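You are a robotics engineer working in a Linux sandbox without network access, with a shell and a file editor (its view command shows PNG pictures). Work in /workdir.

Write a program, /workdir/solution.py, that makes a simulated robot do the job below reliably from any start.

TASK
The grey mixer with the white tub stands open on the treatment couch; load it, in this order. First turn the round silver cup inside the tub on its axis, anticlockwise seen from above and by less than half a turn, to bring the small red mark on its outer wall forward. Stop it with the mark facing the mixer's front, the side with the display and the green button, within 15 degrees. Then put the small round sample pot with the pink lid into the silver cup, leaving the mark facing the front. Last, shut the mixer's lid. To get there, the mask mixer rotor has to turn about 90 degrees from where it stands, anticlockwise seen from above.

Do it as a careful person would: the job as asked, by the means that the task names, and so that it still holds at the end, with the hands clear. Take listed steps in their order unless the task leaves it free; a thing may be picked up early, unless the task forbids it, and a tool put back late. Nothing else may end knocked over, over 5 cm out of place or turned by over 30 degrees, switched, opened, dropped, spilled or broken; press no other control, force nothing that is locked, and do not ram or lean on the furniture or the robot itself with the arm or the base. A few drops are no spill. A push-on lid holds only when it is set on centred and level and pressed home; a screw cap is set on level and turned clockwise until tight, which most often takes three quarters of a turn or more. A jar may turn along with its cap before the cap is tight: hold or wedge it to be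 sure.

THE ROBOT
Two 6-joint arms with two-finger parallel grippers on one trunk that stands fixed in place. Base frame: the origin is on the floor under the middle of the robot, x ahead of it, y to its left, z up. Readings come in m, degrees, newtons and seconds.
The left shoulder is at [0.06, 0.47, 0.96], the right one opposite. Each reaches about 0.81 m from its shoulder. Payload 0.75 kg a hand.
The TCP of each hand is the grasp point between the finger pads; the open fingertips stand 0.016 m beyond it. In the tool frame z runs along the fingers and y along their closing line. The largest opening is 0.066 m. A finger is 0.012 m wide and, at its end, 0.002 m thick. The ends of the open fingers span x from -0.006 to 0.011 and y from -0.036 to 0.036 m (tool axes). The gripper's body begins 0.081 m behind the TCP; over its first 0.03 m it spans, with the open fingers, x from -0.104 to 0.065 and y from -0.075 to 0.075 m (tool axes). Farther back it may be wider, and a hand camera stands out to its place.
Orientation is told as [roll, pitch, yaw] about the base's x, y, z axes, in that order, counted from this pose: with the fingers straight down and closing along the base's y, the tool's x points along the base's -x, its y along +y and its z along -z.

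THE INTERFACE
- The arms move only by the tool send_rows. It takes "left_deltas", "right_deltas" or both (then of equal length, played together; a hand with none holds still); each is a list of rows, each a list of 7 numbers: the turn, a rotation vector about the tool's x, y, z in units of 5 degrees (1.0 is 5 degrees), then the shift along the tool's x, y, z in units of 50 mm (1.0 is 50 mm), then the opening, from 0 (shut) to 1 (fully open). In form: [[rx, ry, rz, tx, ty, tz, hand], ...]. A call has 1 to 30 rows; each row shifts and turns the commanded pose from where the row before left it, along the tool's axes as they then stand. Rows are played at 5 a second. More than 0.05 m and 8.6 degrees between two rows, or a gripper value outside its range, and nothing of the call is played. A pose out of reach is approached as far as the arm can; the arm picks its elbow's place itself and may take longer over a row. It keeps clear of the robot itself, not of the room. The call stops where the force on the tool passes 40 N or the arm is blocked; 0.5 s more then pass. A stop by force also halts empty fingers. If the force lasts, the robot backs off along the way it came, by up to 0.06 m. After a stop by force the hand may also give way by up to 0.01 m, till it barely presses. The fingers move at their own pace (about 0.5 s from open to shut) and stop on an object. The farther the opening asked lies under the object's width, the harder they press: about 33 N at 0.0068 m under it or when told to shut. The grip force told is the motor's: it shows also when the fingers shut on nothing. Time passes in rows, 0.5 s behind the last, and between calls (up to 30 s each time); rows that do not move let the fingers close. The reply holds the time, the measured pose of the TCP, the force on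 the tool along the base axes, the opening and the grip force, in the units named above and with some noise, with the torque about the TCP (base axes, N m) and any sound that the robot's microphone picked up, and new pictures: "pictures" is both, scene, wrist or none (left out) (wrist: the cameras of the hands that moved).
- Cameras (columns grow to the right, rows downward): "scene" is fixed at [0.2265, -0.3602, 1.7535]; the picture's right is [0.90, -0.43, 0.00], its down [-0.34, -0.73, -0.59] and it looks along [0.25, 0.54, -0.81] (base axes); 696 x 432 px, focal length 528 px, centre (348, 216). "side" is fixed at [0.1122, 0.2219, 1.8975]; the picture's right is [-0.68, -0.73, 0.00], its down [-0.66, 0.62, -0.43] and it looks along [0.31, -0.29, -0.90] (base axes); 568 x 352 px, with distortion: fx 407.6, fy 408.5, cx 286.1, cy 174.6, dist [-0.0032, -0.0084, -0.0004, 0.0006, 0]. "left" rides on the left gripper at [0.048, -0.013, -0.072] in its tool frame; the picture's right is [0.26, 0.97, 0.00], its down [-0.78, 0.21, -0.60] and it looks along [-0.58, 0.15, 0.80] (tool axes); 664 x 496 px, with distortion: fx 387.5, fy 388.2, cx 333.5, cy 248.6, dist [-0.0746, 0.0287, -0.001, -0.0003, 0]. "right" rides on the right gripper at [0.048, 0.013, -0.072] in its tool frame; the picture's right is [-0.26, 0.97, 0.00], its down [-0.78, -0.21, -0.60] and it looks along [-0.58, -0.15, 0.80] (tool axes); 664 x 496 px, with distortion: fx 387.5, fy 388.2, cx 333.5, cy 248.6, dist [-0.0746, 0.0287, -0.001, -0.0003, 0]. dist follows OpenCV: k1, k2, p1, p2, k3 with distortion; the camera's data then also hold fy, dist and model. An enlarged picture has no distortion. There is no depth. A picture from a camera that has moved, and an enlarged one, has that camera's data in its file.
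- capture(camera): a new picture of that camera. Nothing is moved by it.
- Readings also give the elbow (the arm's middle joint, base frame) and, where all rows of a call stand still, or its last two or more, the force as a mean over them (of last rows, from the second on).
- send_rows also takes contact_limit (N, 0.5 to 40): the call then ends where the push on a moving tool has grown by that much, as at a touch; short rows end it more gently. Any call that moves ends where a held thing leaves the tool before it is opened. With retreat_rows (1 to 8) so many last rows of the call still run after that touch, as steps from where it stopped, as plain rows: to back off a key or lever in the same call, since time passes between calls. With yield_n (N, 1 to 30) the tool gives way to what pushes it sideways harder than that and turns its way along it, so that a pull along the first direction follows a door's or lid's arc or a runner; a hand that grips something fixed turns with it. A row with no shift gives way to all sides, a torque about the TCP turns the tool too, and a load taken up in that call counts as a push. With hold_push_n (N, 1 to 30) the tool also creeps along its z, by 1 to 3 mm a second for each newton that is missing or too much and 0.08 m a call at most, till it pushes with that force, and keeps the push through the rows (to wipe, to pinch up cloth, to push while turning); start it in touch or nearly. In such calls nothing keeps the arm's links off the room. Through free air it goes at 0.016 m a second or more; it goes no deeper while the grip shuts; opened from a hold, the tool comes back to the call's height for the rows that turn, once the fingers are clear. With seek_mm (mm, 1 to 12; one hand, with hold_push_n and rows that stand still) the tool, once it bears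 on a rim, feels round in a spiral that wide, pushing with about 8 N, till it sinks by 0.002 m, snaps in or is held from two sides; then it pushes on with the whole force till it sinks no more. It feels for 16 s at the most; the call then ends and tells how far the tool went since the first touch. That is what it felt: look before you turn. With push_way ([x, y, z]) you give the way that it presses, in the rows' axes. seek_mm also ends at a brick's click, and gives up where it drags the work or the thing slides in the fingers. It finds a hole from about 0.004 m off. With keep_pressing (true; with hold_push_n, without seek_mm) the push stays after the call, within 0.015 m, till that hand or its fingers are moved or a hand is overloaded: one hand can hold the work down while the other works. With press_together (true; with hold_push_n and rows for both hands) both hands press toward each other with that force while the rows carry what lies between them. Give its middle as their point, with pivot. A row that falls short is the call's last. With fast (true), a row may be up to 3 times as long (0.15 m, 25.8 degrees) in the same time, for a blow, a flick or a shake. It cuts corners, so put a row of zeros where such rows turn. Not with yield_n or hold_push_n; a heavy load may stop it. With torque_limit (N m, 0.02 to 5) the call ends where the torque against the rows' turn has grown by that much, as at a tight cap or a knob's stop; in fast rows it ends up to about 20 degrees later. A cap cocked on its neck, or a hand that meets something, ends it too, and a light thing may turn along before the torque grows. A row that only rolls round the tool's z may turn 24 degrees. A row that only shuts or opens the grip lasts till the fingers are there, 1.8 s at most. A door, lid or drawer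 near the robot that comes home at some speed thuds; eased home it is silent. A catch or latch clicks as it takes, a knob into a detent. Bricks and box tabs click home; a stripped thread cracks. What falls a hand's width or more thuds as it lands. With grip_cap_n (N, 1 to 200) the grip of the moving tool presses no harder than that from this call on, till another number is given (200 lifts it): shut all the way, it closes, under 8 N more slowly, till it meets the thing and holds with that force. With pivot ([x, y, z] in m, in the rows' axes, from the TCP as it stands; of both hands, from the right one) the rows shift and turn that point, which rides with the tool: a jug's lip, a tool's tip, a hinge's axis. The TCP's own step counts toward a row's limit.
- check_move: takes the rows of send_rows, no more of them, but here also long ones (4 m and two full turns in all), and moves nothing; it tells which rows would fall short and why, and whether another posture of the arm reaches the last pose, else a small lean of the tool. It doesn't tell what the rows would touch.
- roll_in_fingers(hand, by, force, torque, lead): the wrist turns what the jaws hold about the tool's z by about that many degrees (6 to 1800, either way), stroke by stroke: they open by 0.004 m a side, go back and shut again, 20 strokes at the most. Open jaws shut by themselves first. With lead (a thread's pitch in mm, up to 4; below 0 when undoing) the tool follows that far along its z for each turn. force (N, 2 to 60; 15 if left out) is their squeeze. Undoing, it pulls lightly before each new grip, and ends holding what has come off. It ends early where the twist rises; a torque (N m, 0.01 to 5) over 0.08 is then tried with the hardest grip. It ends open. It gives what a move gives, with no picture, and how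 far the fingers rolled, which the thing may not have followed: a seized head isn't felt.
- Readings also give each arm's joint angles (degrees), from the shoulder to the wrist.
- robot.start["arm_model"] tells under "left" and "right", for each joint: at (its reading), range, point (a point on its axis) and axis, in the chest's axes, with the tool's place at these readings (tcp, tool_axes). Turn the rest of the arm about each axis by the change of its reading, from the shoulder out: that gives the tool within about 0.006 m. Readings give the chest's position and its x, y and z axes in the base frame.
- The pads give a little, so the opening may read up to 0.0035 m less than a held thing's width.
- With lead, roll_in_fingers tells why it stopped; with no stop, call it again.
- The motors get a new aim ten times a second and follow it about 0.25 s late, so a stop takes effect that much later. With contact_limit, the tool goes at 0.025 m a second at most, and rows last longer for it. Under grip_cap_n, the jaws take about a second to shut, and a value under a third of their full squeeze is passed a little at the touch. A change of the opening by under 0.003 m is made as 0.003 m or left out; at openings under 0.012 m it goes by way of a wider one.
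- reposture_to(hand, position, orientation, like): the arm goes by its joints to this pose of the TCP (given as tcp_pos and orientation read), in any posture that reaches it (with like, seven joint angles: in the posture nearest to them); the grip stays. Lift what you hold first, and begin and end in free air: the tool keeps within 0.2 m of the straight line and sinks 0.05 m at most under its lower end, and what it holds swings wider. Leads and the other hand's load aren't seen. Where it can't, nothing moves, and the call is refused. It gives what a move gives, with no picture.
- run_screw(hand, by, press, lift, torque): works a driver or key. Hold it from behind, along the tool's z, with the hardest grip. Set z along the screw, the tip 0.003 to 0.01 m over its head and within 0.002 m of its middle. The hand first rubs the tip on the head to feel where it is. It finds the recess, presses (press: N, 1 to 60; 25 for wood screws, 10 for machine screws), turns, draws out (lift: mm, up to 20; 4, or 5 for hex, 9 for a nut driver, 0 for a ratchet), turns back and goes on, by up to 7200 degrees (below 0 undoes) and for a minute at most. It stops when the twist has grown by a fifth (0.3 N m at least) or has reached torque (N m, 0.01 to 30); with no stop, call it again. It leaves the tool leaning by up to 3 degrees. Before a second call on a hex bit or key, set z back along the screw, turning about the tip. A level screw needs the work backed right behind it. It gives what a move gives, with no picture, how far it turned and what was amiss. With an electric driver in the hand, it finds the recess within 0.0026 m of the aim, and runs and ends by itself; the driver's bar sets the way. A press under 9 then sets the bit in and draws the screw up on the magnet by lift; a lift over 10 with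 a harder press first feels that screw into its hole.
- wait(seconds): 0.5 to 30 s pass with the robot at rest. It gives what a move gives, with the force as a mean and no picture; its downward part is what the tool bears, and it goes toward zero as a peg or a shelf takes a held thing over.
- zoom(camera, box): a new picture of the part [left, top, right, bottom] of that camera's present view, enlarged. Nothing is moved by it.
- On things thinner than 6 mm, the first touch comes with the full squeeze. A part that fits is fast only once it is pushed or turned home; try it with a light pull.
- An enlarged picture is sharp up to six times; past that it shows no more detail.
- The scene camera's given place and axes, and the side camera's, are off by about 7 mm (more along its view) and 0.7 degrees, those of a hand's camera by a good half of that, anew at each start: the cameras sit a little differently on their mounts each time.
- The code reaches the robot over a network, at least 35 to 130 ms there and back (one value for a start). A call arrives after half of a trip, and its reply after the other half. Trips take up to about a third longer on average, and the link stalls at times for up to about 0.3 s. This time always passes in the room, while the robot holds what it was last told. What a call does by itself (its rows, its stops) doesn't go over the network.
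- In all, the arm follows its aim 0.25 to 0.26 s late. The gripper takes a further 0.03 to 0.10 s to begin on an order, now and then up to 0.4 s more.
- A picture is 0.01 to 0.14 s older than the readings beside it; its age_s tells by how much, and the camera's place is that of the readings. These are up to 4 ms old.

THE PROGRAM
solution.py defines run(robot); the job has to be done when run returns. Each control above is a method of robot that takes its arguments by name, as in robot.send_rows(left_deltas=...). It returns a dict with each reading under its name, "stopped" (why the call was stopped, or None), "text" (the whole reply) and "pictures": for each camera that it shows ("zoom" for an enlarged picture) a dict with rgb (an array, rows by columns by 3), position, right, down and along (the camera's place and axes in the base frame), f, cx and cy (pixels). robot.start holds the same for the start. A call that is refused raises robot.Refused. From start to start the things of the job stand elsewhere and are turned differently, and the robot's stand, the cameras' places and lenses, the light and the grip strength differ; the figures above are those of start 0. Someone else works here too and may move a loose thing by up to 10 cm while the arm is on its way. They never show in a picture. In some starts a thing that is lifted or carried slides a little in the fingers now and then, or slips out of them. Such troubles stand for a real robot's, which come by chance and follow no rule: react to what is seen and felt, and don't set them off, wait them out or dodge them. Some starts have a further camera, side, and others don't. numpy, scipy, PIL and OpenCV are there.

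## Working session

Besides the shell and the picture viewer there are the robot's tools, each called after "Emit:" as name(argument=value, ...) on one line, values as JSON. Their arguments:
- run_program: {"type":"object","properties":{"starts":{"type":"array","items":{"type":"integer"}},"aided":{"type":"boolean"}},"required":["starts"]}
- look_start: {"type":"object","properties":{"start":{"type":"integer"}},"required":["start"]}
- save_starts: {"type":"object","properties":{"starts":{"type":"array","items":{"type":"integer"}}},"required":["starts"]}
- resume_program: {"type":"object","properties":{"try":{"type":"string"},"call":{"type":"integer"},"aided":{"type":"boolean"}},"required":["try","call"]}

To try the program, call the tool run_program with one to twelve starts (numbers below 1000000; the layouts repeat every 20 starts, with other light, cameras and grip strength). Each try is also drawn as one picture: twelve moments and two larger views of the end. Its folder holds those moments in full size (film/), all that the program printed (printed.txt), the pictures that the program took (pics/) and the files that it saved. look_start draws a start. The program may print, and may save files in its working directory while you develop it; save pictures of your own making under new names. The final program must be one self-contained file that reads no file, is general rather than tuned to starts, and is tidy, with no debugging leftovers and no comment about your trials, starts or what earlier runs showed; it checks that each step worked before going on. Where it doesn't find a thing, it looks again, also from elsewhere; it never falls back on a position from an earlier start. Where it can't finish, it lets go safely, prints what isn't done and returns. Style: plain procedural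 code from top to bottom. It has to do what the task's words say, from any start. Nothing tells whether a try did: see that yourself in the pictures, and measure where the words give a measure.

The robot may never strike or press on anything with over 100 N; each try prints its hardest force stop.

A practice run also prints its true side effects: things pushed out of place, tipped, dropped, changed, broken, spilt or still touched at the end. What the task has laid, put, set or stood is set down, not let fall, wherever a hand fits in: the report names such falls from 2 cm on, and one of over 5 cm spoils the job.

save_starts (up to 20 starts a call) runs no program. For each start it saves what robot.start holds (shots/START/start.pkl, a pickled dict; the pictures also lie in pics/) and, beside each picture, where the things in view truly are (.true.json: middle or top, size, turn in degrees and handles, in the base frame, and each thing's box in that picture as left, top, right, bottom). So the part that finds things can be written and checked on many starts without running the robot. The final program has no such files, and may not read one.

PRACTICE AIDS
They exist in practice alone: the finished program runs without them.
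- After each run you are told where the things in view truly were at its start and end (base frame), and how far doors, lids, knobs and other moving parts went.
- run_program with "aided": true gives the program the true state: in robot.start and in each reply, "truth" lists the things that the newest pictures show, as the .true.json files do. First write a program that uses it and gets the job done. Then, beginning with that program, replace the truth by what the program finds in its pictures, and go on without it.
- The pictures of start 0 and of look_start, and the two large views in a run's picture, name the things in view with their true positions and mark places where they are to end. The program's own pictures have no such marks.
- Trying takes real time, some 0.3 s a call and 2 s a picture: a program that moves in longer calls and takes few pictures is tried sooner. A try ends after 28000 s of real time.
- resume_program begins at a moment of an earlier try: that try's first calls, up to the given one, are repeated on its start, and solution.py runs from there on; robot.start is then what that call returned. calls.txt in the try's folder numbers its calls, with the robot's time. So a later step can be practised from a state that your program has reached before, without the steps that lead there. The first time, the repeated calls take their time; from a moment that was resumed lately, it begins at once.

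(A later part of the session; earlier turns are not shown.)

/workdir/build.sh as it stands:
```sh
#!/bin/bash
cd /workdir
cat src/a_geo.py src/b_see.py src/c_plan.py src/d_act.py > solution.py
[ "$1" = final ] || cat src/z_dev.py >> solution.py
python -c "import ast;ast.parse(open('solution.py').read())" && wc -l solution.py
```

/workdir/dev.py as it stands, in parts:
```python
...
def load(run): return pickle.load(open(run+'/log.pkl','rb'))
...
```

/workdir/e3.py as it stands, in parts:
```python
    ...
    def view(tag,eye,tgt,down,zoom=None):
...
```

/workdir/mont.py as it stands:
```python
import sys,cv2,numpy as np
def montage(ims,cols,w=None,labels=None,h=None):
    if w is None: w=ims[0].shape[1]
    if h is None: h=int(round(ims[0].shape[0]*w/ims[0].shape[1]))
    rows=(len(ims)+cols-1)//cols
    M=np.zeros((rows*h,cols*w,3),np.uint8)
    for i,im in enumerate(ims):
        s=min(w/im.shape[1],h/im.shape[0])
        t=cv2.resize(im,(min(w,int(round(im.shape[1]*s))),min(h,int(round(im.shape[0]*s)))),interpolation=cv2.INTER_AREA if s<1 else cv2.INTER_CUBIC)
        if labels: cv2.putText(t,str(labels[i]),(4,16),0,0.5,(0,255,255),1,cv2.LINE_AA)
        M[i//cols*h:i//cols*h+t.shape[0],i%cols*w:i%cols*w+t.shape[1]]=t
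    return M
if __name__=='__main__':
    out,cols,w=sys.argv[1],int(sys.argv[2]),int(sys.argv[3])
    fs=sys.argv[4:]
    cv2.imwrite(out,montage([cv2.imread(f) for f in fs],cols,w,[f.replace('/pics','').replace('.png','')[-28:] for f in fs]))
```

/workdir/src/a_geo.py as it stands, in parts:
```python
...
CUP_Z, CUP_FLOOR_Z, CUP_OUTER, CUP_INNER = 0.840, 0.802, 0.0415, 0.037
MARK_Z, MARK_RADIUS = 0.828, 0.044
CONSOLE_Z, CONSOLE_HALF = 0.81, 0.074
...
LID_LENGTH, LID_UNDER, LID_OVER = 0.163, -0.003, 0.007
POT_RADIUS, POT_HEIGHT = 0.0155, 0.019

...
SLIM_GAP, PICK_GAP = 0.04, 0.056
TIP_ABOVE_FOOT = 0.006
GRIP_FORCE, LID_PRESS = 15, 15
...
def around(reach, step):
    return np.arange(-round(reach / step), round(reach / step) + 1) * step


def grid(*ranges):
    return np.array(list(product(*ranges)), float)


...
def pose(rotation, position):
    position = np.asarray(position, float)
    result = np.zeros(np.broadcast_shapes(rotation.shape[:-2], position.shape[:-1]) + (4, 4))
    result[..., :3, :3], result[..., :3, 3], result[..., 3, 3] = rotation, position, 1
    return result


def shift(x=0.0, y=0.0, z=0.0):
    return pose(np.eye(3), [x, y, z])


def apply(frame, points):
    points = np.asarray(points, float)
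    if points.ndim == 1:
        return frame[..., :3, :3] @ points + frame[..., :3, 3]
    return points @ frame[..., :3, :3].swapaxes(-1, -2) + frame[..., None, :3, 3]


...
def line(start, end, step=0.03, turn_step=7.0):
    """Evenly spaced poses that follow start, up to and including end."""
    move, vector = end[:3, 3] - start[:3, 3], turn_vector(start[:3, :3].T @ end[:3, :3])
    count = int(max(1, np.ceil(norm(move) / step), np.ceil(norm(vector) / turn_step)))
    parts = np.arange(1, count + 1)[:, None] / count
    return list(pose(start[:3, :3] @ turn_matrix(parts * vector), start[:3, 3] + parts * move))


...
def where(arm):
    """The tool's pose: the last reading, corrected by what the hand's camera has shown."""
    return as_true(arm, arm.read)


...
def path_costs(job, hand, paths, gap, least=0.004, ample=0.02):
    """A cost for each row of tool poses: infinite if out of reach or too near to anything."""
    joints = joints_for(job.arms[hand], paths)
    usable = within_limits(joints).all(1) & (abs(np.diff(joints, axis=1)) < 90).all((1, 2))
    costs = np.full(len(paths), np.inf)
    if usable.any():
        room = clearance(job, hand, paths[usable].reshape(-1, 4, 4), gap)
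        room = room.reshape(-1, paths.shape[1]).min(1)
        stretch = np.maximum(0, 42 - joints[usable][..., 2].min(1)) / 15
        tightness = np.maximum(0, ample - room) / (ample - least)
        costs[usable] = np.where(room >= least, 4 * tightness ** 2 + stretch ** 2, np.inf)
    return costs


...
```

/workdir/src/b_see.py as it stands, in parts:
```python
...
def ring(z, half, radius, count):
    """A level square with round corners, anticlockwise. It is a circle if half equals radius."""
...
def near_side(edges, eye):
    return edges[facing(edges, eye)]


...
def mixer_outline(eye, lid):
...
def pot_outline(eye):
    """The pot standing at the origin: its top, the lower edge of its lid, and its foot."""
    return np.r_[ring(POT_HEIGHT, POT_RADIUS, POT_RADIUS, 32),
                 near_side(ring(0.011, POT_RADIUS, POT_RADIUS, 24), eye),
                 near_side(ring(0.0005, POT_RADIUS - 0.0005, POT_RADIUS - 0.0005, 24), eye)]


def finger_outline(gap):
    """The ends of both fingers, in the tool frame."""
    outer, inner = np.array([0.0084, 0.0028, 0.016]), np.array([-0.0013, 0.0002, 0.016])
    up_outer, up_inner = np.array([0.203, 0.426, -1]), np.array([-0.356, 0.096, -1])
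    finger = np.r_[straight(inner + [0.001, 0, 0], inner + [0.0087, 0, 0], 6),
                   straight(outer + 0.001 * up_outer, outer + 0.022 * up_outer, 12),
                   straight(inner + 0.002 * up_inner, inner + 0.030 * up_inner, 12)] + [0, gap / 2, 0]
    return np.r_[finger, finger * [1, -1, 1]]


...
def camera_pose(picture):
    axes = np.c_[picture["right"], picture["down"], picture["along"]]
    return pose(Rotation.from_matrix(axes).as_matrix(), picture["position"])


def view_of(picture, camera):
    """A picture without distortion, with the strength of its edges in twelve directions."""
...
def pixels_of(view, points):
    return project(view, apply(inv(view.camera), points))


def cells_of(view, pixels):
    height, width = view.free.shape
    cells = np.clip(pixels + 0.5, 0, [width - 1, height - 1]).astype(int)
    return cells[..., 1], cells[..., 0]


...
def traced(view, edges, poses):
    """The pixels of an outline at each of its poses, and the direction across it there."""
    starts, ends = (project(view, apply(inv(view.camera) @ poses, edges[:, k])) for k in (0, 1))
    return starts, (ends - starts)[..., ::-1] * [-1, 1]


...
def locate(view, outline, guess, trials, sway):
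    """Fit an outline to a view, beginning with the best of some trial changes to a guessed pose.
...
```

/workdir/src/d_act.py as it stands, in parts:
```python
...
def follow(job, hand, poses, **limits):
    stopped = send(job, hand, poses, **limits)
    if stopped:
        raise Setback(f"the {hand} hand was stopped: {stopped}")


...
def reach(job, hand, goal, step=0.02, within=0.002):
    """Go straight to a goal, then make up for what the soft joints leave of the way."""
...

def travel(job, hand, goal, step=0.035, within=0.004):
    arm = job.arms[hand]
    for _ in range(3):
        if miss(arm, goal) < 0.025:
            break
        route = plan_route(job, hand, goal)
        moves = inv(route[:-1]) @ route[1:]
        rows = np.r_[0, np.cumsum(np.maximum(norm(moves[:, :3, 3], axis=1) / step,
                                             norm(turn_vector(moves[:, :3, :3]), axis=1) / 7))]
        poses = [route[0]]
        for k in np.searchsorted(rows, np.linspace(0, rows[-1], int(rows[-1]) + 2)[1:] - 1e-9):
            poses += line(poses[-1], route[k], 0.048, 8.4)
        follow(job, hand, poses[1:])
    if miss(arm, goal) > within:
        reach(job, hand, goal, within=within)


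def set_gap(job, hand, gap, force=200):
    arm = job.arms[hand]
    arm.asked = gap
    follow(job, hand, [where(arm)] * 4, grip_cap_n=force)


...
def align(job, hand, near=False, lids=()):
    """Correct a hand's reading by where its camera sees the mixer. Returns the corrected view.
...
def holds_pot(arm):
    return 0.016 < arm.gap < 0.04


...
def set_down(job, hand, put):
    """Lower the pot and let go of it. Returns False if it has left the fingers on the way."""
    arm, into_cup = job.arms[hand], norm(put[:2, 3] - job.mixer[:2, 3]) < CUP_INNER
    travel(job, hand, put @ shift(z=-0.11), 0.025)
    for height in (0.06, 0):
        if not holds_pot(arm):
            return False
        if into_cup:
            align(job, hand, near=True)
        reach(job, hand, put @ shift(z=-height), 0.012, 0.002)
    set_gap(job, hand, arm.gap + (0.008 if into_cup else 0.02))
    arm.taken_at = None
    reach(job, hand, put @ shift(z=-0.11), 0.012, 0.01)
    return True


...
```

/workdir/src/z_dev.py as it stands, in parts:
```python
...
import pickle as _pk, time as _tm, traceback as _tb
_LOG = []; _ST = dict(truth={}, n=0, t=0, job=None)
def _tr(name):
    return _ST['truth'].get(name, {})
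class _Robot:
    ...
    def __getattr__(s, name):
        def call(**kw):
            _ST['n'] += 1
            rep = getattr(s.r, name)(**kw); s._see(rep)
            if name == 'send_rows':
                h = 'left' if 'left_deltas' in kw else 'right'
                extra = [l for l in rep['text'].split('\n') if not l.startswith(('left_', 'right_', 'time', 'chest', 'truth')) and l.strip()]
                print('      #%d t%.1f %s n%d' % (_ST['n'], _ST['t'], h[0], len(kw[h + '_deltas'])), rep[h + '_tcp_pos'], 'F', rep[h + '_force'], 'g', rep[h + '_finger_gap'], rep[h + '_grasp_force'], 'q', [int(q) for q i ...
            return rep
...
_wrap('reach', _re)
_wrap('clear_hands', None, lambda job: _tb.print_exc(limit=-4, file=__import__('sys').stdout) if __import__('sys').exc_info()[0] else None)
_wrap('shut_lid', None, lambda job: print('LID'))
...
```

```bash
cd /workdir && sed -i "s/if not l.startswith(('left_', 'right_', 'time', 'chest', 'truth')) and l.strip()/if not l.startswith(('left', 'right', 'time', 'chest', 'truth', 'stopped')) and l.strip()/" src/z_dev.py && sed 's/ *\(right\|left\) joints allow.*//' runs/006_start2/printed.txt | cut -c1-220; ls runs/006_start2 | head -50
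```

```text
MIXER [ 0.387 -0.14 ] yaw -0.3 [0.39, -0.15, 0.8] ['0.97', '0.91']
      #3 t7.9 r n9 [0.3587, -0.0733, 1.0467] F [-13.6, -18.7, -8.5] g 0.0659 0.1 q [51, 25, 0, 56, 3, 93, 111]
   align #4 right far n116 s0.72 off [0.0, 0.0, 3.7] tw [1.8, 2.0, -1.0] jump [0.0, 0.0, 3.7] lid 85 M [0.3896, -0.1471] [0.39, -0.15, 0.8] 85.0
MARK #5 89.5 true 90.0
SWING right 1.8 2 45.2 lean  4@ 157 hd 167 cl  9 b 81 r-116 z0.844
      #6 t17.9 r n30 [0.3562, -0.1525, 0.9991] F [13.3, 15.7, 4.5] g 0.04 0.1 q [48, 15, 0, 81, -4, 83, -100]
      #7 t19.5 r n5 [0.38, -0.1362, 0.9343] F [1.1, 2.0, 5.5] g 0.04 0.1 q [48, 21, 0, 84, -6, 71, -116]
      #8 t20.4 r n1 [0.3801, -0.1415, 0.9286] F [2.6, 4.1, 4.5] g 0.04 0.1 q [48, 21, 0, 85, -7, 71, -117]
   align #9 right near n49 s0.57 off [-2.9, 2.8, 3.2] tw [0.1, 1.1, -2.5] jump [-2.9, 2.8, -0.5] lid 85 M [0.3896, -0.1471] [0.39, -0.15, 0.8] 85.0
      #10 t21.9 r n3 [0.3866, -0.1509, 0.8774] F [2.6, 3.9, 6.2] g 0.04 0.1 q [46, 24, 0, 91, -5, 61, -120]
      #11 t22.8 r n1 [0.3855, -0.1503, 0.8716] F [-3.9, -2.0, 4.3] g 0.04 0.1 q [46, 25, 0, 91, -4, 61, -121]
      #12 t23.6 r n1 [0.3861, -0.1505, 0.872] F [-10.3, -11.8, -1.5] g 0.04 0.0 q [46, 25, 0, 91, -5, 61, -120]
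      #13 t24.4 r n1 [0.3852, -0.1492, 0.8722] F [-4.3, -5.4, -1.5] g 0.04 0.2 q [46, 25, 0, 91, -5, 61, -120]
     reach miss [-1.1, -1.4, -3.2] 3.7
   align #14 right near n52 s0.86 off [-1.5, 2.6, 1.5] tw [1.1, 1.8, -2.5] jump [1.4, -0.2, -1.7] lid 85 M [0.3896, -0.1471] [0.39, -0.15, 0.8] 85.0
      #15 t25.9 r n3 [0.3927, -0.1433, 0.8531] F [3.7, 2.8, 5.5] g 0.04 0.0 q [46, 27, 0, 91, -6, 57, -119]
      #16 t27.1 r n2 [0.3881, -0.1491, 0.8423] F [3.6, 2.3, 3.5] g 0.04 0.1 q [46, 28, 0, 93, -7, 56, -119]
      #17 t33.3 r n4 [0.3881, -0.1478, 0.8421] F [3.8, 3.6, 5.0] g 0.0592 0.1 q [47, 28, 0, 93, -7, 56, -118]
      #18 t36.3 r n12 [0.388, -0.1502, 0.8418] F [12.1, 11.3, 9.5] g 0.0594 0.1 q [45, 26, 0, 95, -4, 52, -166]
      #19 t38.1 r n4 [0.3855, -0.1522, 0.8395] F [-1.5, -2.7, 2.6] g 0.0403 0.1 q [45, 26, 0, 96, -4, 52, -166]
      #20 t39.1 r n2 [0.3798, -0.1577, 0.858] F [-1.3, -3.8, -9.0] g 0.0403 0.0 q [45, 25, 0, 94, -4, 58, -167]
      #21 t40.2 r n2 [0.3843, -0.1527, 0.8785] F [2.8, 1.8, -5.0] g 0.0403 0.0 q [46, 22, 0, 94, -4, 58, -167]
      #22 t42.2 r n7 [0.3882, -0.1459, 0.8931] F [-9.3, -11.7, -0.2] g 0.0403 0.0 q [47, 23, 0, 90, -6, 62, -119]
      #23 t43.0 r n1 [0.3863, -0.1471, 0.8791] F [-6.9, -7.2, 1.6] g 0.0403 0.0 q [47, 24, 0, 90, -6, 62, -119]
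   align #24 right near n53 s0.82 off [-2.2, 2.3, 0.8] tw [1.0, 1.5, -3.7] jump [-0.7, -0.4, -0.7] lid 85 M [0.3896, -0.1471] [0.39, -0.15, 0.8] 85.0
      #25 t44.7 r n4 [0.3878, -0.1437, 0.8456] F [2.4, 4.0, 6.6] g 0.0403 0.1 q [47, 28, 0, 91, -6, 57, -119]
      #26 t45.6 r n1 [0.3885, -0.1479, 0.8425] F [2.3, 5.2, 6.8] g 0.0403 0.0 q [46, 28, 0, 92, -6, 57, -120]
      #27 t51.8 r n4 [0.3885, -0.1484, 0.8422] F [3.0, 4.8, 8.9] g 0.0581 0.1 q [46, 28, 0, 92, -6, 57, -120]
      #28 t54.8 r n12 [0.3889, -0.1502, 0.8421] F [7.2, 8.0, 11.4] g 0.0582 0.0 q [45, 27, 0, 94, -3, 54, -168]
      #29 t56.6 r n4 [0.3884, -0.1516, 0.8401] F [5.0, 5.0, 4.9] g 0.0397 0.0 q [45, 27, 0, 95, -3, 53, -169]
      #30 t57.6 r n2 [0.3823, -0.1586, 0.8586] F [-2.2, -3.2, -8.5] g 0.0397 0.1 q [45, 25, 0, 94, -3, 58, -169]
      #31 t58.7 r n2 [0.3868, -0.1524, 0.8784] F [-1.8, -3.0, -10.3] g 0.0397 0.2 q [45, 23, 0, 93, -3, 59, -168]
      #32 t59.9 r n3 [0.3845, -0.1532, 0.9348] F [-1.5, -1.9, -9.9] g 0.0397 0.0 q [45, 18, 0, 88, -3, 68, -168]
      #33 t62.2 r n8 [0.3018, -0.1288, 1.0447] F [5.0, 14.2, 3.3] g 0.0656 0.1 q [68, -7, 0, 113, -42, 48, -161]
   align #34 right far n119 s0.74 off [1.4, 0.7, -1.8] tw [0.5, 2.0, -1.8] jump [3.6, -1.5, -2.5] lid 85 M [0.3896, -0.1471] [0.39, -0.15, 0.8] 85.0
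MARK #35 180.5 true 179.60000000000002
      #36 t69.6 r n30 [0.3634, -0.3974, 1.131] F [-1.1, 0.5, -10.1] g 0.0656 0.0 q [21, -13, 0, 92, -13, 93, -52]
      #37 t72.8 r n13 [0.3077, -0.4734, 1.1864] F [-0.5, 0.5, -9.1] g 0.0656 0.1 q [-1, -15, 0, 81, 1, 114, -2]
      #38 t77.1 l n18 [0.3388, -0.0726, 1.0308] F [-10.8, 17.0, -4.6] g 0.0659 0.0 q [56, 30, 0, 60, 25, 58, 85]
   align #39 left far n147 s0.82 off [2.7, 4.6, 6.2] tw [-1.8, 1.8, 0.2] jump [2.7, 4.6, 6.2] lid 85 M [0.3896, -0.1471] [0.39, -0.15, 0.8] 85.0
      #40 t79.3 l n5 [0.3531, 0.0802, 0.9533] F [14.0, -12.7, -1.5] g 0.0659 0.0 q [43, 16, 0, 93, 29, 56, 71]
      #41 t80.2 l n1 [0.3515, 0.0878, 0.9688] F [12.5, -12.8, -1.4] g 0.0659 0.0 q [43, 13, 0, 94, 29, 56, 71]
POT #42 [0.3849, 0.0702, 0.7368] [0.387, 0.066, 0.749] 0 ['41/0.76p', '24/0.45', '22/0.40p', '22/0.39p']
CARRY right 3.6 lean 10@ 220 hd 220 cl 47 b 27 r-159 z0.759 -> lean  5@ 140 hd 140 cl 10 b 81 r -90 z0.824 None
      #43 t85.3 l n14 [0.3023, 0.4752, 1.1876] F [1.4, -0.5, -6.1] g 0.0659 0.0 q [-2, -17, 0, 82, 2, 114, -1]
      #44 t92.0 r n30 [0.3555, -0.0331, 1.0446] F [-14.7, -23.1, -9.6] g 0.0557 0.0 q [57, 32, 0, 45, -4, 95, -149]
      #45 t94.2 r n8 [0.372, 0.055, 0.8516] F [3.4, 6.9, 5.6] g 0.0557 0.1 q [61, 54, 0, 43, -6, 72, -158]
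      #46 t95.0 r n1 [0.3699, 0.0558, 0.8486] F [3.3, 6.5, 5.9] g 0.0557 0.0 q [61, 54, 0, 43, -6, 72, -158]
POT #47 [0.3884, 0.0673, 0.7312] [0.387, 0.066, 0.749] 0 ['36/0.79p']
      #48 t96.9 r n5 [0.3734, 0.0572, 0.7942] F [-9.0, -13.6, 3.8] g 0.0557 0.0 q [61, 59, 0, 44, -5, 67, -159]
      #49 t97.7 r n1 [0.3776, 0.0585, 0.7918] F [-17.8, -30.0, 2.7] g 0.0557 0.1 q [60, 60, 0, 42, -5, 67, -159]
      #50 t98.5 r n1 [0.3786, 0.059, 0.7933] F [-0.7, 0.2, 2.6] g 0.0557 0.0 q [60, 60, 0, 42, -5, 67, -159]
POT #51 [0.3883, 0.0681, 0.7343] [0.387, 0.066, 0.749] 0 ['34/0.72p']
      #52 t100.0 r n3 [0.3825, 0.0649, 0.7595] F [-17.3, -29.3, 4.9] g 0.0557 0.0 q [60, 66, 0, 37, -5, 66, -159]
      #53 t100.9 r n1 [0.385, 0.0659, 0.7575] F [6.7, 14.0, 0.7] g 0.0557 0.1 q [60, 66, 0, 37, -5, 65, -159]
      #54 t101.7 r n1 [0.3838, 0.0645, 0.7547] F [12.3, 22.6, 1.3] g 0.0555 0.0 q [60, 66, 0, 38, -5, 65, -159]
      #55 t102.5 r n1 [0.3837, 0.064, 0.7547] F [18.0, 32.9, -2.4] g 0.0554 0.0 q [60, 66, 0, 38, -5, 65, -159]
     reach miss [0.6, -0.3, -3.5] 3.6
      #56 t105.3 r n4 [0.3841, 0.0607, 0.7543] F [5.0, 7.7, -0.1] g 0.0286 15.6 q [60, 66, 0, 38, -6, 65, -159]
      #57 t108.1 r n8 [0.3706, 0.0522, 0.8334] F [16.7, 28.5, -4.8] g 0.0286 14.5 q [60, 55, 0, 44, -5, 71, -159]
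      #58 t109.1 r n2 [0.3705, 0.0538, 0.8453] F [12.3, 23.1, -3.2] g 0.0286 14.3 q [61, 54, 0, 44, -5, 71, -159]
      #59 t114.0 r n21 [0.3792, -0.1393, 0.9578] F [1.5, 1.4, 5.7] g 0.0286 14.8 q [48, 19, 0, 83, -6, 73, -91]
      #60 t115.0 r n2 [0.382, -0.1422, 0.9367] F [2.0, 1.6, 6.6] g 0.0286 14.3 q [48, 21, 0, 84, -7, 72, -91]
   align #61 right near n63 s0.70 off [-2.6, 2.0, 1.0] tw [1.6, 1.3, -2.3] jump [-3.9, 1.3, 2.8] lid 85 M [0.3896, -0.1471] [0.39, -0.15, 0.8] 85.0
      #62 t116.9 r n5 [0.3875, -0.1442, 0.8829] F [3.6, 4.1, 5.9] g 0.0286 14.4 q [47, 26, 0, 87, -7, 66, -91]
   align #63 right near n49 s0.77 off [-2.5, 2.1, 0.7] tw [1.4, 1.1, -1.9] jump [0.1, 0.1, -0.3] lid 85 M [0.3896, -0.1471] [0.39, -0.15, 0.8] 85.0
      #64 t118.8 r n5 [0.3911, -0.1482, 0.8232] F [3.6, 4.2, 5.2] g 0.0286 14.4 q [47, 31, 0, 91, -8, 57, -90]
      #65 t121.2 r n4 [0.3918, -0.1497, 0.8224] F [-3.4, -3.6, 0.3] g 0.0362 0.1 q [46, 31, 0, 91, -8, 57, -90]
      #66 t123.9 r n10 [0.3832, -0.149, 0.9115] F [-1.4, -2.1, -9.3] g 0.0366 0.1 q [47, 24, 0, 84, -7, 73, -91]
      #67 t124.9 r n2 [0.3842, -0.1432, 0.9327] F [-1.7, -2.7, -9.0] g 0.0366 0.1 q [48, 23, 0, 82, -6, 74, -91]
      #68 t127.3 r n8 [0.3024, -0.1075, 1.0393] F [4.8, 17.1, 0.6] g 0.0656 0.0 q [77, 17, 0, 86, -52, 91, -81]
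   align #69 right far n147 s0.74 off [1.1, -1.8, -2.5] tw [0.7, 2.0, -1.9] jump [3.6, -3.9, -3.2] lid 85 M [0.3896, -0.1471] [0.39, -0.15, 0.8] 85.0
POT #70 [0.3919, -0.1551, 0.7951] [0.39, -0.157, 0.812] 0 ['41/0.76p']
   align #71 right far n147 s0.73 off [1.0, -1.9, -2.0] tw [0.6, 1.9, -1.9] jump [-0.2, -0.1, 0.5] lid 85 M [0.3896, -0.1471] [0.39, -0.15, 0.8] 85.0
MARK #72 174.5 true 173.8
LID
      #73 t136.6 r n30 [0.4135, -0.3608, 1.1272] F [-0.9, 0.9, -9.2] g 0.0 23.7 q [6, 5, 0, 72, 21, 106, -10]
      #74 t138.4 r n6 [0.5049, -0.2907, 1.0483] F [4.1, -0.9, 6.0] g 0.0 23.7 q [5, 25, 0, 68, 44, 93, -12]
      #75 t139.2 r n1 [0.506, -0.281, 1.0348] F [6.2, -0.9, 6.3] g 0.0 24.1 q [6, 26, 0, 68, 44, 92, -12]
      #76 t140.6 r n4 [0.5024, -0.2134, 1.0249] F [-21.7, -6.2, -4.6] g 0.0 23.9 q [14, 29, 0, 65, 43, 88, -5]
      #77 t141.4 r n1 [0.5077, -0.211, 1.0326] F [-23.7, -5.3, -6.3] g 0.0 23.9 q [14, 29, 0, 63, 43, 87, -4]
      #78 t148.1 r n30 [0.3718, -0.2057, 0.9629] F [15.8, 7.4, 1.7] g 0.0 23.9 q [29, 4, 0, 107, 27, 59, 10]
      #79 t153.9 r n25 [0.3568, -0.2038, 0.925] F [3.1, -0.1, 6.5] g 0.0 23.8 q [34, 5, 0, 113, 20, 50, 20]
      #80 t156.2 r n7 [0.3528, -0.2068, 0.9151] F [-11.7, -8.4, -3.7] g 0.0 24.2 q [34, 5, 0, 114, 20, 49, 20] stopped in row 7 (right hand): the force on the tool changed by as much as was asked; the commanded pose now 
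      #81 t157.6 r n4 [0.3531, -0.2044, 0.9687] F [-0.3, -1.4, -9.0] g 0.0 23.6 q [34, 2, 0, 106, 17, 61, 25]
     reach miss [0.8, 2.1, -10.3] 10.6
      #82 t160.1 r n9 [0.2835, -0.2826, 1.0435] F [9.9, 6.6, 5.1] g 0.0658 0.1 q [27, -25, 0, 122, 20, 65, -38]
   align #83 right far n62 s0.81 off [-4.7, 3.7, 3.6] tw [2.2, 1.0, -1.8] jump [-5.6, 5.6, 5.6] lid 0 M [0.3896, -0.1471] [0.39, -0.15, 0.8] -0.0
      #84 t166.4 r n11 [0.3014, -0.4727, 1.19] F [-10.4, 1.9, -14.3] g 0.0658 0.1 q [-1, -17, 0, 82, 1, 114, -1]
Done.
END t=166 calls=84 cpu=18
calls.txt
film
film.png
log.pkl
o004_align.jpg
o005_mark.jpg
o009_align.jpg
o014_align.jpg
o024_align.jpg
o034_align.jpg
o035_mark.jpg
o039_align.jpg
o042_pot.jpg
o047_pot.jpg
o051_pot.jpg
o061_align.jpg
o063_align.jpg
o069_align.jpg
o070_pot.jpg
o071_align.jpg
o072_mark.jpg
o083_align.jpg
pics
printed.txt
solution.py
```

View /workdir/runs/006_start2/film.png

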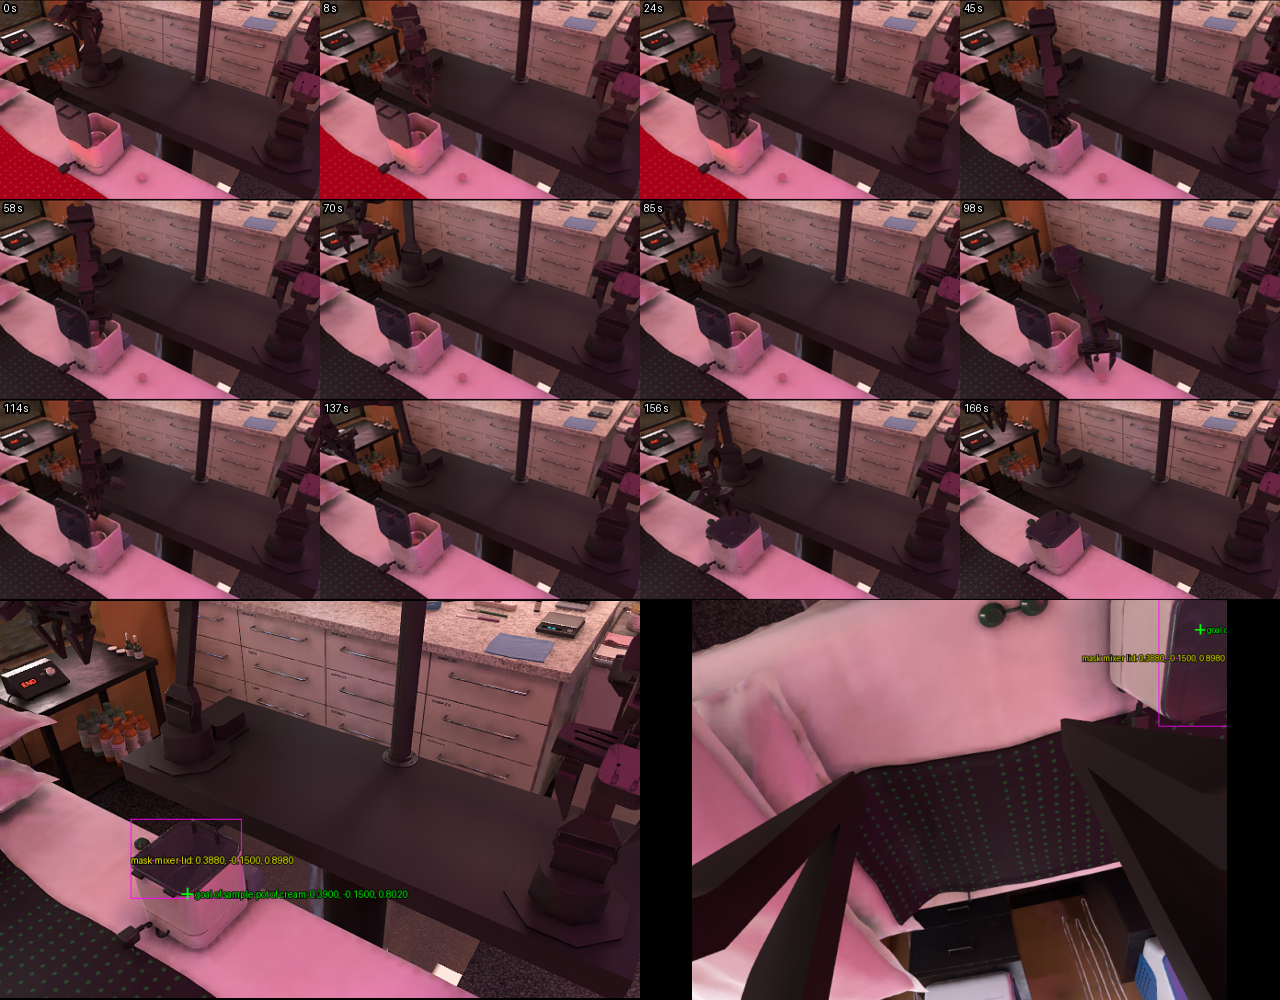

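```bash
cd /workdir/runs/006_start2 && python ../../mont.py ../../v/a.png 4 480 o004* o005* o009* o035* o042* o047* o051* o061* o063* o070* o072* o083*
```

```text
(no output)
```

View /workdir/v/a.png

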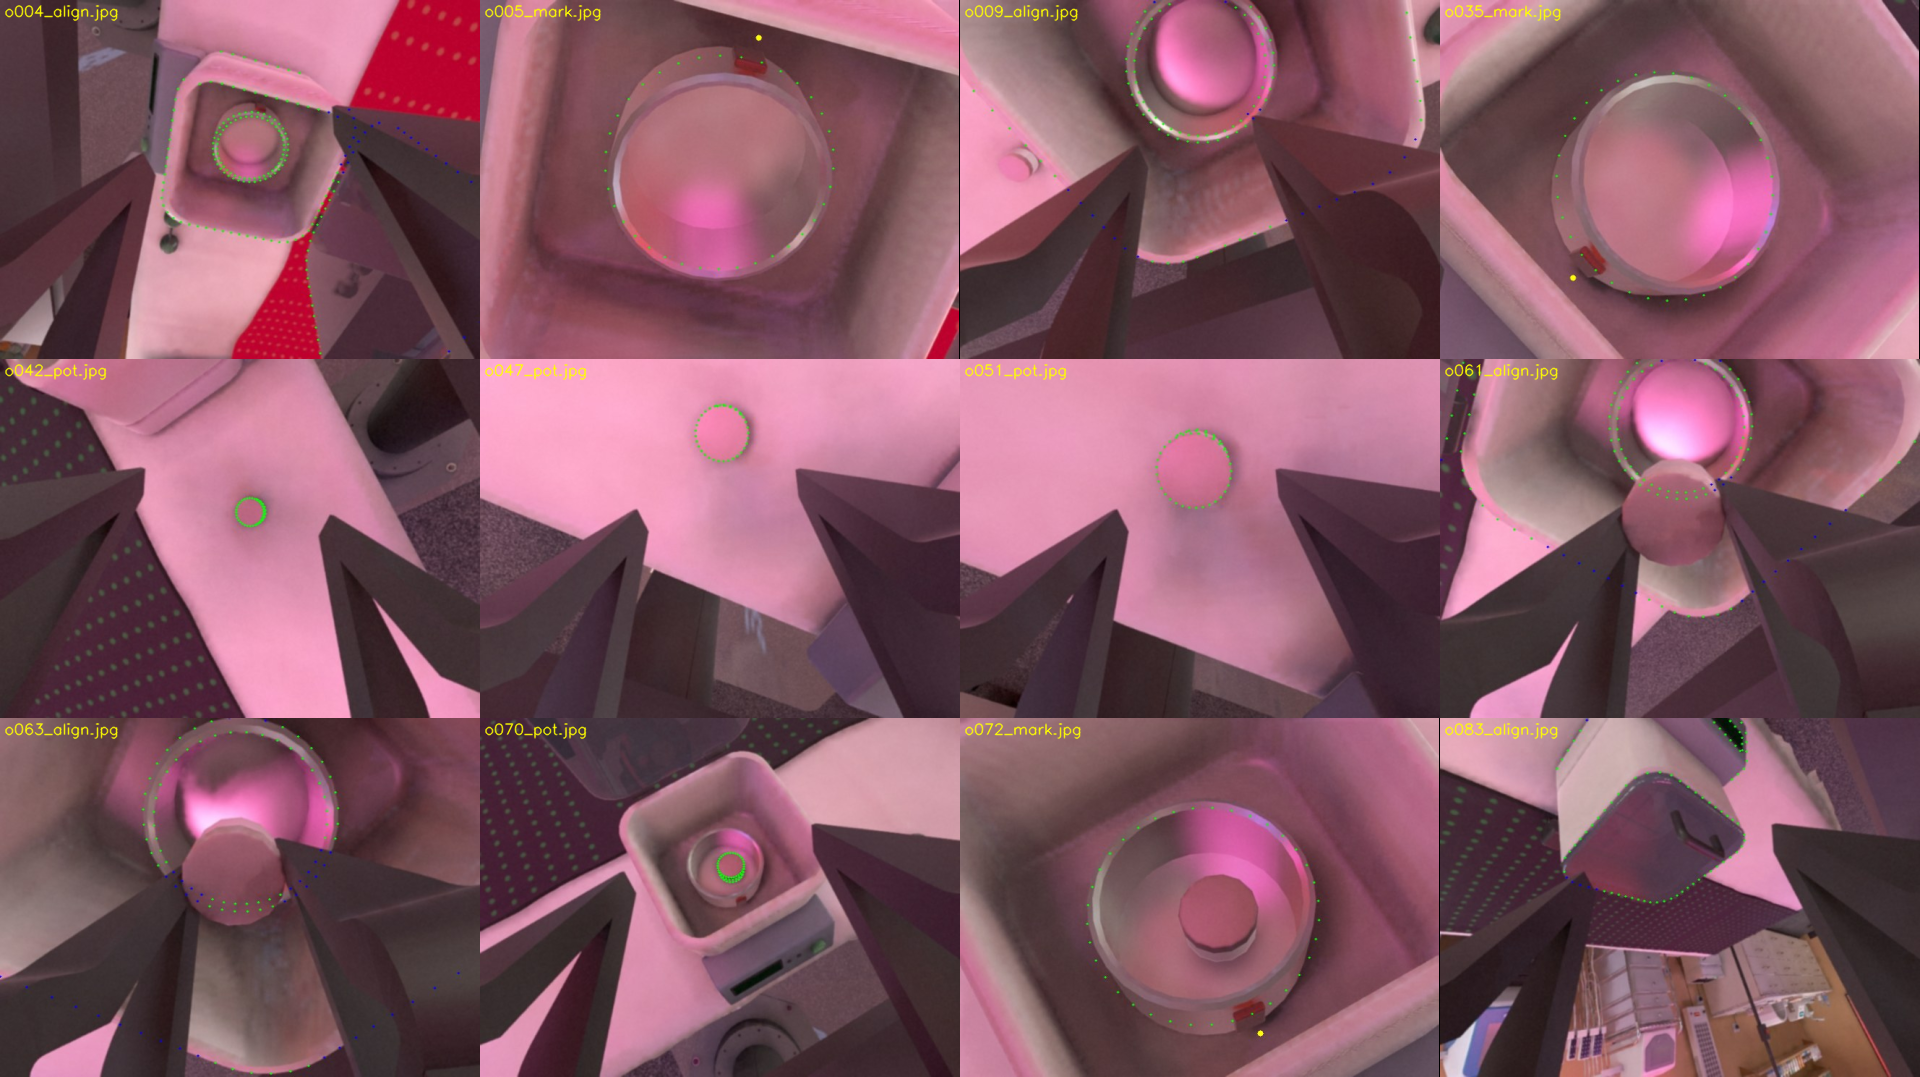

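```bash
cd /workdir && cat > rl.py <<'E'
import pickle,sys,glob,time
exec(open('src/a_geo.py').read()+open('src/b_see.py').read())
from mont import montage
def logs(run): return pickle.load(open(f'runs/{run}/log.pkl','rb'))
def V(e):
    v=view_of(e['rgb'],e['camera']);v.free=e['free'].copy();return v
def draw(view,outline,P,im=None,k=1,col=(0,255,0)):
    if im is None: im=cv2.resize((255*view.tone[...,::-1]**1.5).astype(np.uint8),None,fx=k,fy=k,interpolation=cv2.INTER_CUBIC)
    e=outline(apply(inv(P),view.camera[:3,3]));px,_=traced(view,e,P)
    for u,f in zip(px,view.free[cells_of(view,px)]):
        if abs(u).max()<3000: cv2.circle(im,tuple(np.int32(((u+.5)*k-.5)*8)),8,col if f else (255,0,0),-1,cv2.LINE_AA,3)
    return im
def crop(view,outline,P,half,size=320,dz=.01):
    r=half*view.f/norm(view.camera[:3,3]-P[:3,3]);k=size/2/r;u=pixels_of(view,P[:3,3]+[0,0,dz])
    im=np.pad(draw(view,outline,P,k=k),((size,size),(size,size),(0,0)));x,y=np.clip(np.int32(u*k)+size//2,0,[im.shape[1]-size,im.shape[0]-size]);return im[y:y+size,x:x+size]
E
cat > t6.py <<'E'
from rl import *
L={e['n']:e for e in logs('006_start2')}
e=L[72];v=V(e);floor=apply(e['mixer'],[0,0,CUP_FLOOR_Z])
# refit the mixer on the zoom itself
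f=locate(v,lambda eye:mixer_outline(eye,85),e['mixer'],np.zeros((1,4)),(.3,.3,.002,.002));print(f.share,apply(inv(e['mixer'])@f.pose,[0,0,.84]))
floor=apply(f.pose,[0,0,CUP_FLOOR_Z])
def mk(r,zl,rl,rb,zb): return lambda eye:np.r_[ring(POT_HEIGHT,r,r,32),near_side(ring(zl,rl,rl,24),eye),near_side(ring(zb,rb,rb,24),eye)]
Vs=[(v,floor,.0003)]
for n in (47,51): Vs.append((V(L[n]),L[n]['result']+[0,0,.007],.004))
import pickle
p=dict(pickle.load(open('runs/003_start10/log.pkl','rb')))['potz']['pictures']['zoom'];Vs.append((view_of(p,camera_pose(p)),np.array([.267,.376,.74]),.004))
x=np.array([.0148,.011,.015,.0145,.0005])
def tot(x,coarse=False):
    fs=[]
    for k,(v,c,sz) in enumerate(Vs):
        st=around(.012,.0004) if coarse else [0]
        fs.append(locate(v,mk(*x),shift(*c),grid([0],st,st,[0]),(.01,.01,.2,sz)))
        if coarse: Vs[k]=(v,np.r_[fs[-1].pose[:2,3],c[2]],sz)
    return sum(f.share for f in fs),fs
best,fs=tot(x,True)
for st in (.0004,.0002,.0002):
    for k in range(5):
        for d in (-3,-2,-1,1,2,3):
            y=x.copy();y[k]+=d*st*(3 if k in(1,4) else 1);t,g=tot(y)
            if t>best: best,x,fs=t,y,g
    print(x,best,[np.round(f.pose[:3,3],4) for f in fs],floor)
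ims=[crop(v,mk(*x),f.pose,.025,400) for (v,_,_),f in zip(Vs,fs)]
cv2.imwrite('v/a.png',montage(ims,4,400))
E
OMP_NUM_THREADS=1 python t6.py
```

```text
0.8199177590503351 [-8.25850115e-04  2.67558751e-04  8.41487329e-01]
[0.0152 0.0122 0.015  0.0149 0.0017] 2.716085152012159 [array([ 0.3892, -0.1536,  0.8034]), array([0.3888, 0.0674, 0.7345]), array([0.389 , 0.0682, 0.737 ]), array([0.2706, 0.3769, 0.7377])] [ 0.38860755 -0.14688879  0.80348781]
[0.015  0.0116 0.015  0.0149 0.0017] 2.835231077620154 [array([ 0.3892, -0.1536,  0.8035]), array([0.3889, 0.0673, 0.7361]), array([0.3893, 0.0683, 0.7382]), array([0.2705, 0.377 , 0.7385])] [ 0.38860755 -0.14688879  0.80348781]
[0.015  0.0116 0.015  0.0149 0.0017] 2.835231077620154 [array([ 0.3892, -0.1536,  0.8035]), array([0.3889, 0.0673, 0.7361]), array([0.3893, 0.0683, 0.7382]), array([0.2705, 0.377 , 0.7385])] [ 0.38860755 -0.14688879  0.80348781]
```

View /workdir/v/a.png

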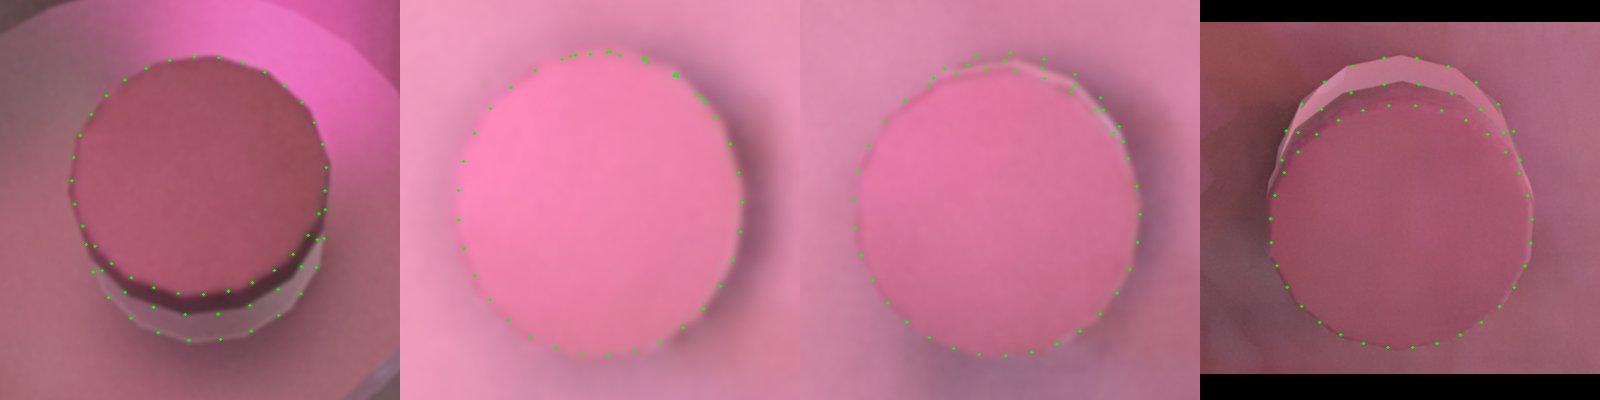

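```bash
cd /workdir && python - <<'E'
s=open('src/a_geo.py').read()
s=s.replace("POT_RADIUS, POT_HEIGHT = 0.0155, 0.019","POT_RADIUS, POT_HEIGHT = 0.0149, 0.019").replace("MARK_Z, MARK_RADIUS = 0.828, 0.044","MARK_Z, MARK_RADIUS = 0.832, 0.0435")
s=s.replace("stretch = np.maximum(0, 42 - joints[usable][..., 2].min(1)) / 15","stretch = np.maximum(0, 48 - joints[usable][..., 2].min(1)) / 11")
s=s.replace("TIP_ABOVE_FOOT = 0.006","TIP_ABOVE_FOOT = 0.007")
open('src/a_geo.py','w').write(s)
s=open('src/b_see.py').read()
a=s.index('    return np.r_[ring(POT_HEIGHT');b=s.index('def finger_outline')
s=s[:a]+'''    top, seam, foot = (ring(z, POT_RADIUS, POT_RADIUS, count)
                       for z, count in ((POT_HEIGHT, 32), (0.0116, 24), (0.0015, 24)))
    return np.r_[top, near_side(seam, eye), near_side(foot, eye)]


'''+s[b:]
open('src/b_see.py','w').write(s)
s=open('src/d_act.py').read()
s=s.replace('''def travel(job''','''def creep(job, hand, goal):
    """Go to a goal along its z in small, checked steps, which keeps the soft joints on the line."""
    arm = job.arms[hand]
    for _ in range(14):
        rest = (inv(goal) @ where(arm))[2, 3]
        follow(job, hand, line(where(arm), goal @ shift(z=rest - np.clip(rest, -0.004, 0.004))))
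        if abs((inv(goal) @ where(arm))[2, 3]) < 0.0015:
            return


def travel(job''')
s=s.replace('''    for height in (0.06, 0):
        if not holds_pot(arm):
            return False
        if into_cup:
            align(job, hand, near=True)
        reach(job, hand, put @ shift(z=-height), 0.012, 0.002)
    set_gap(job, hand, arm.gap + (0.008 if into_cup else 0.02))
    arm.taken_at = None
''','''    for height in (0.06, 0.018):
        if not holds_pot(arm):
            return False
        if into_cup:
            align(job, hand, near=True)
        reach(job, hand, put @ shift(z=-height), 0.012, 0.004)
    creep(job, hand, put)
    set_gap(job, hand, arm.gap + (0.008 if into_cup else 0.02))
    arm.taken_at = None
    creep(job, hand, put @ shift(z=-0.014))
''')
open('src/d_act.py','w').write(s)
s=open('src/z_dev.py').read()
s=s.replace("_LOG = [];","_F = open('full.txt', 'w'); _print = print\ndef print(*a, file=None, **k):\n    _print(*a, file=_F, flush=True)\n    if str(a[0]).startswith(('Set', 'Not', 'Done', 'The', 'END')): _print(*a)\n_LOG = [];")
s=s.replace("file=__import__('sys').stdout","file=_F")
s=s.replace("rep['stopped'] or '', ' '.join(extra)[:200])","'R', _tr('mask mixer rotor').get('now'), (rep['stopped'] or '')[:150], ' '.join(extra)[:200])")
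open('src/z_dev.py','w').write(s)
E
./build.sh
```

```text
1189 solution.py
```

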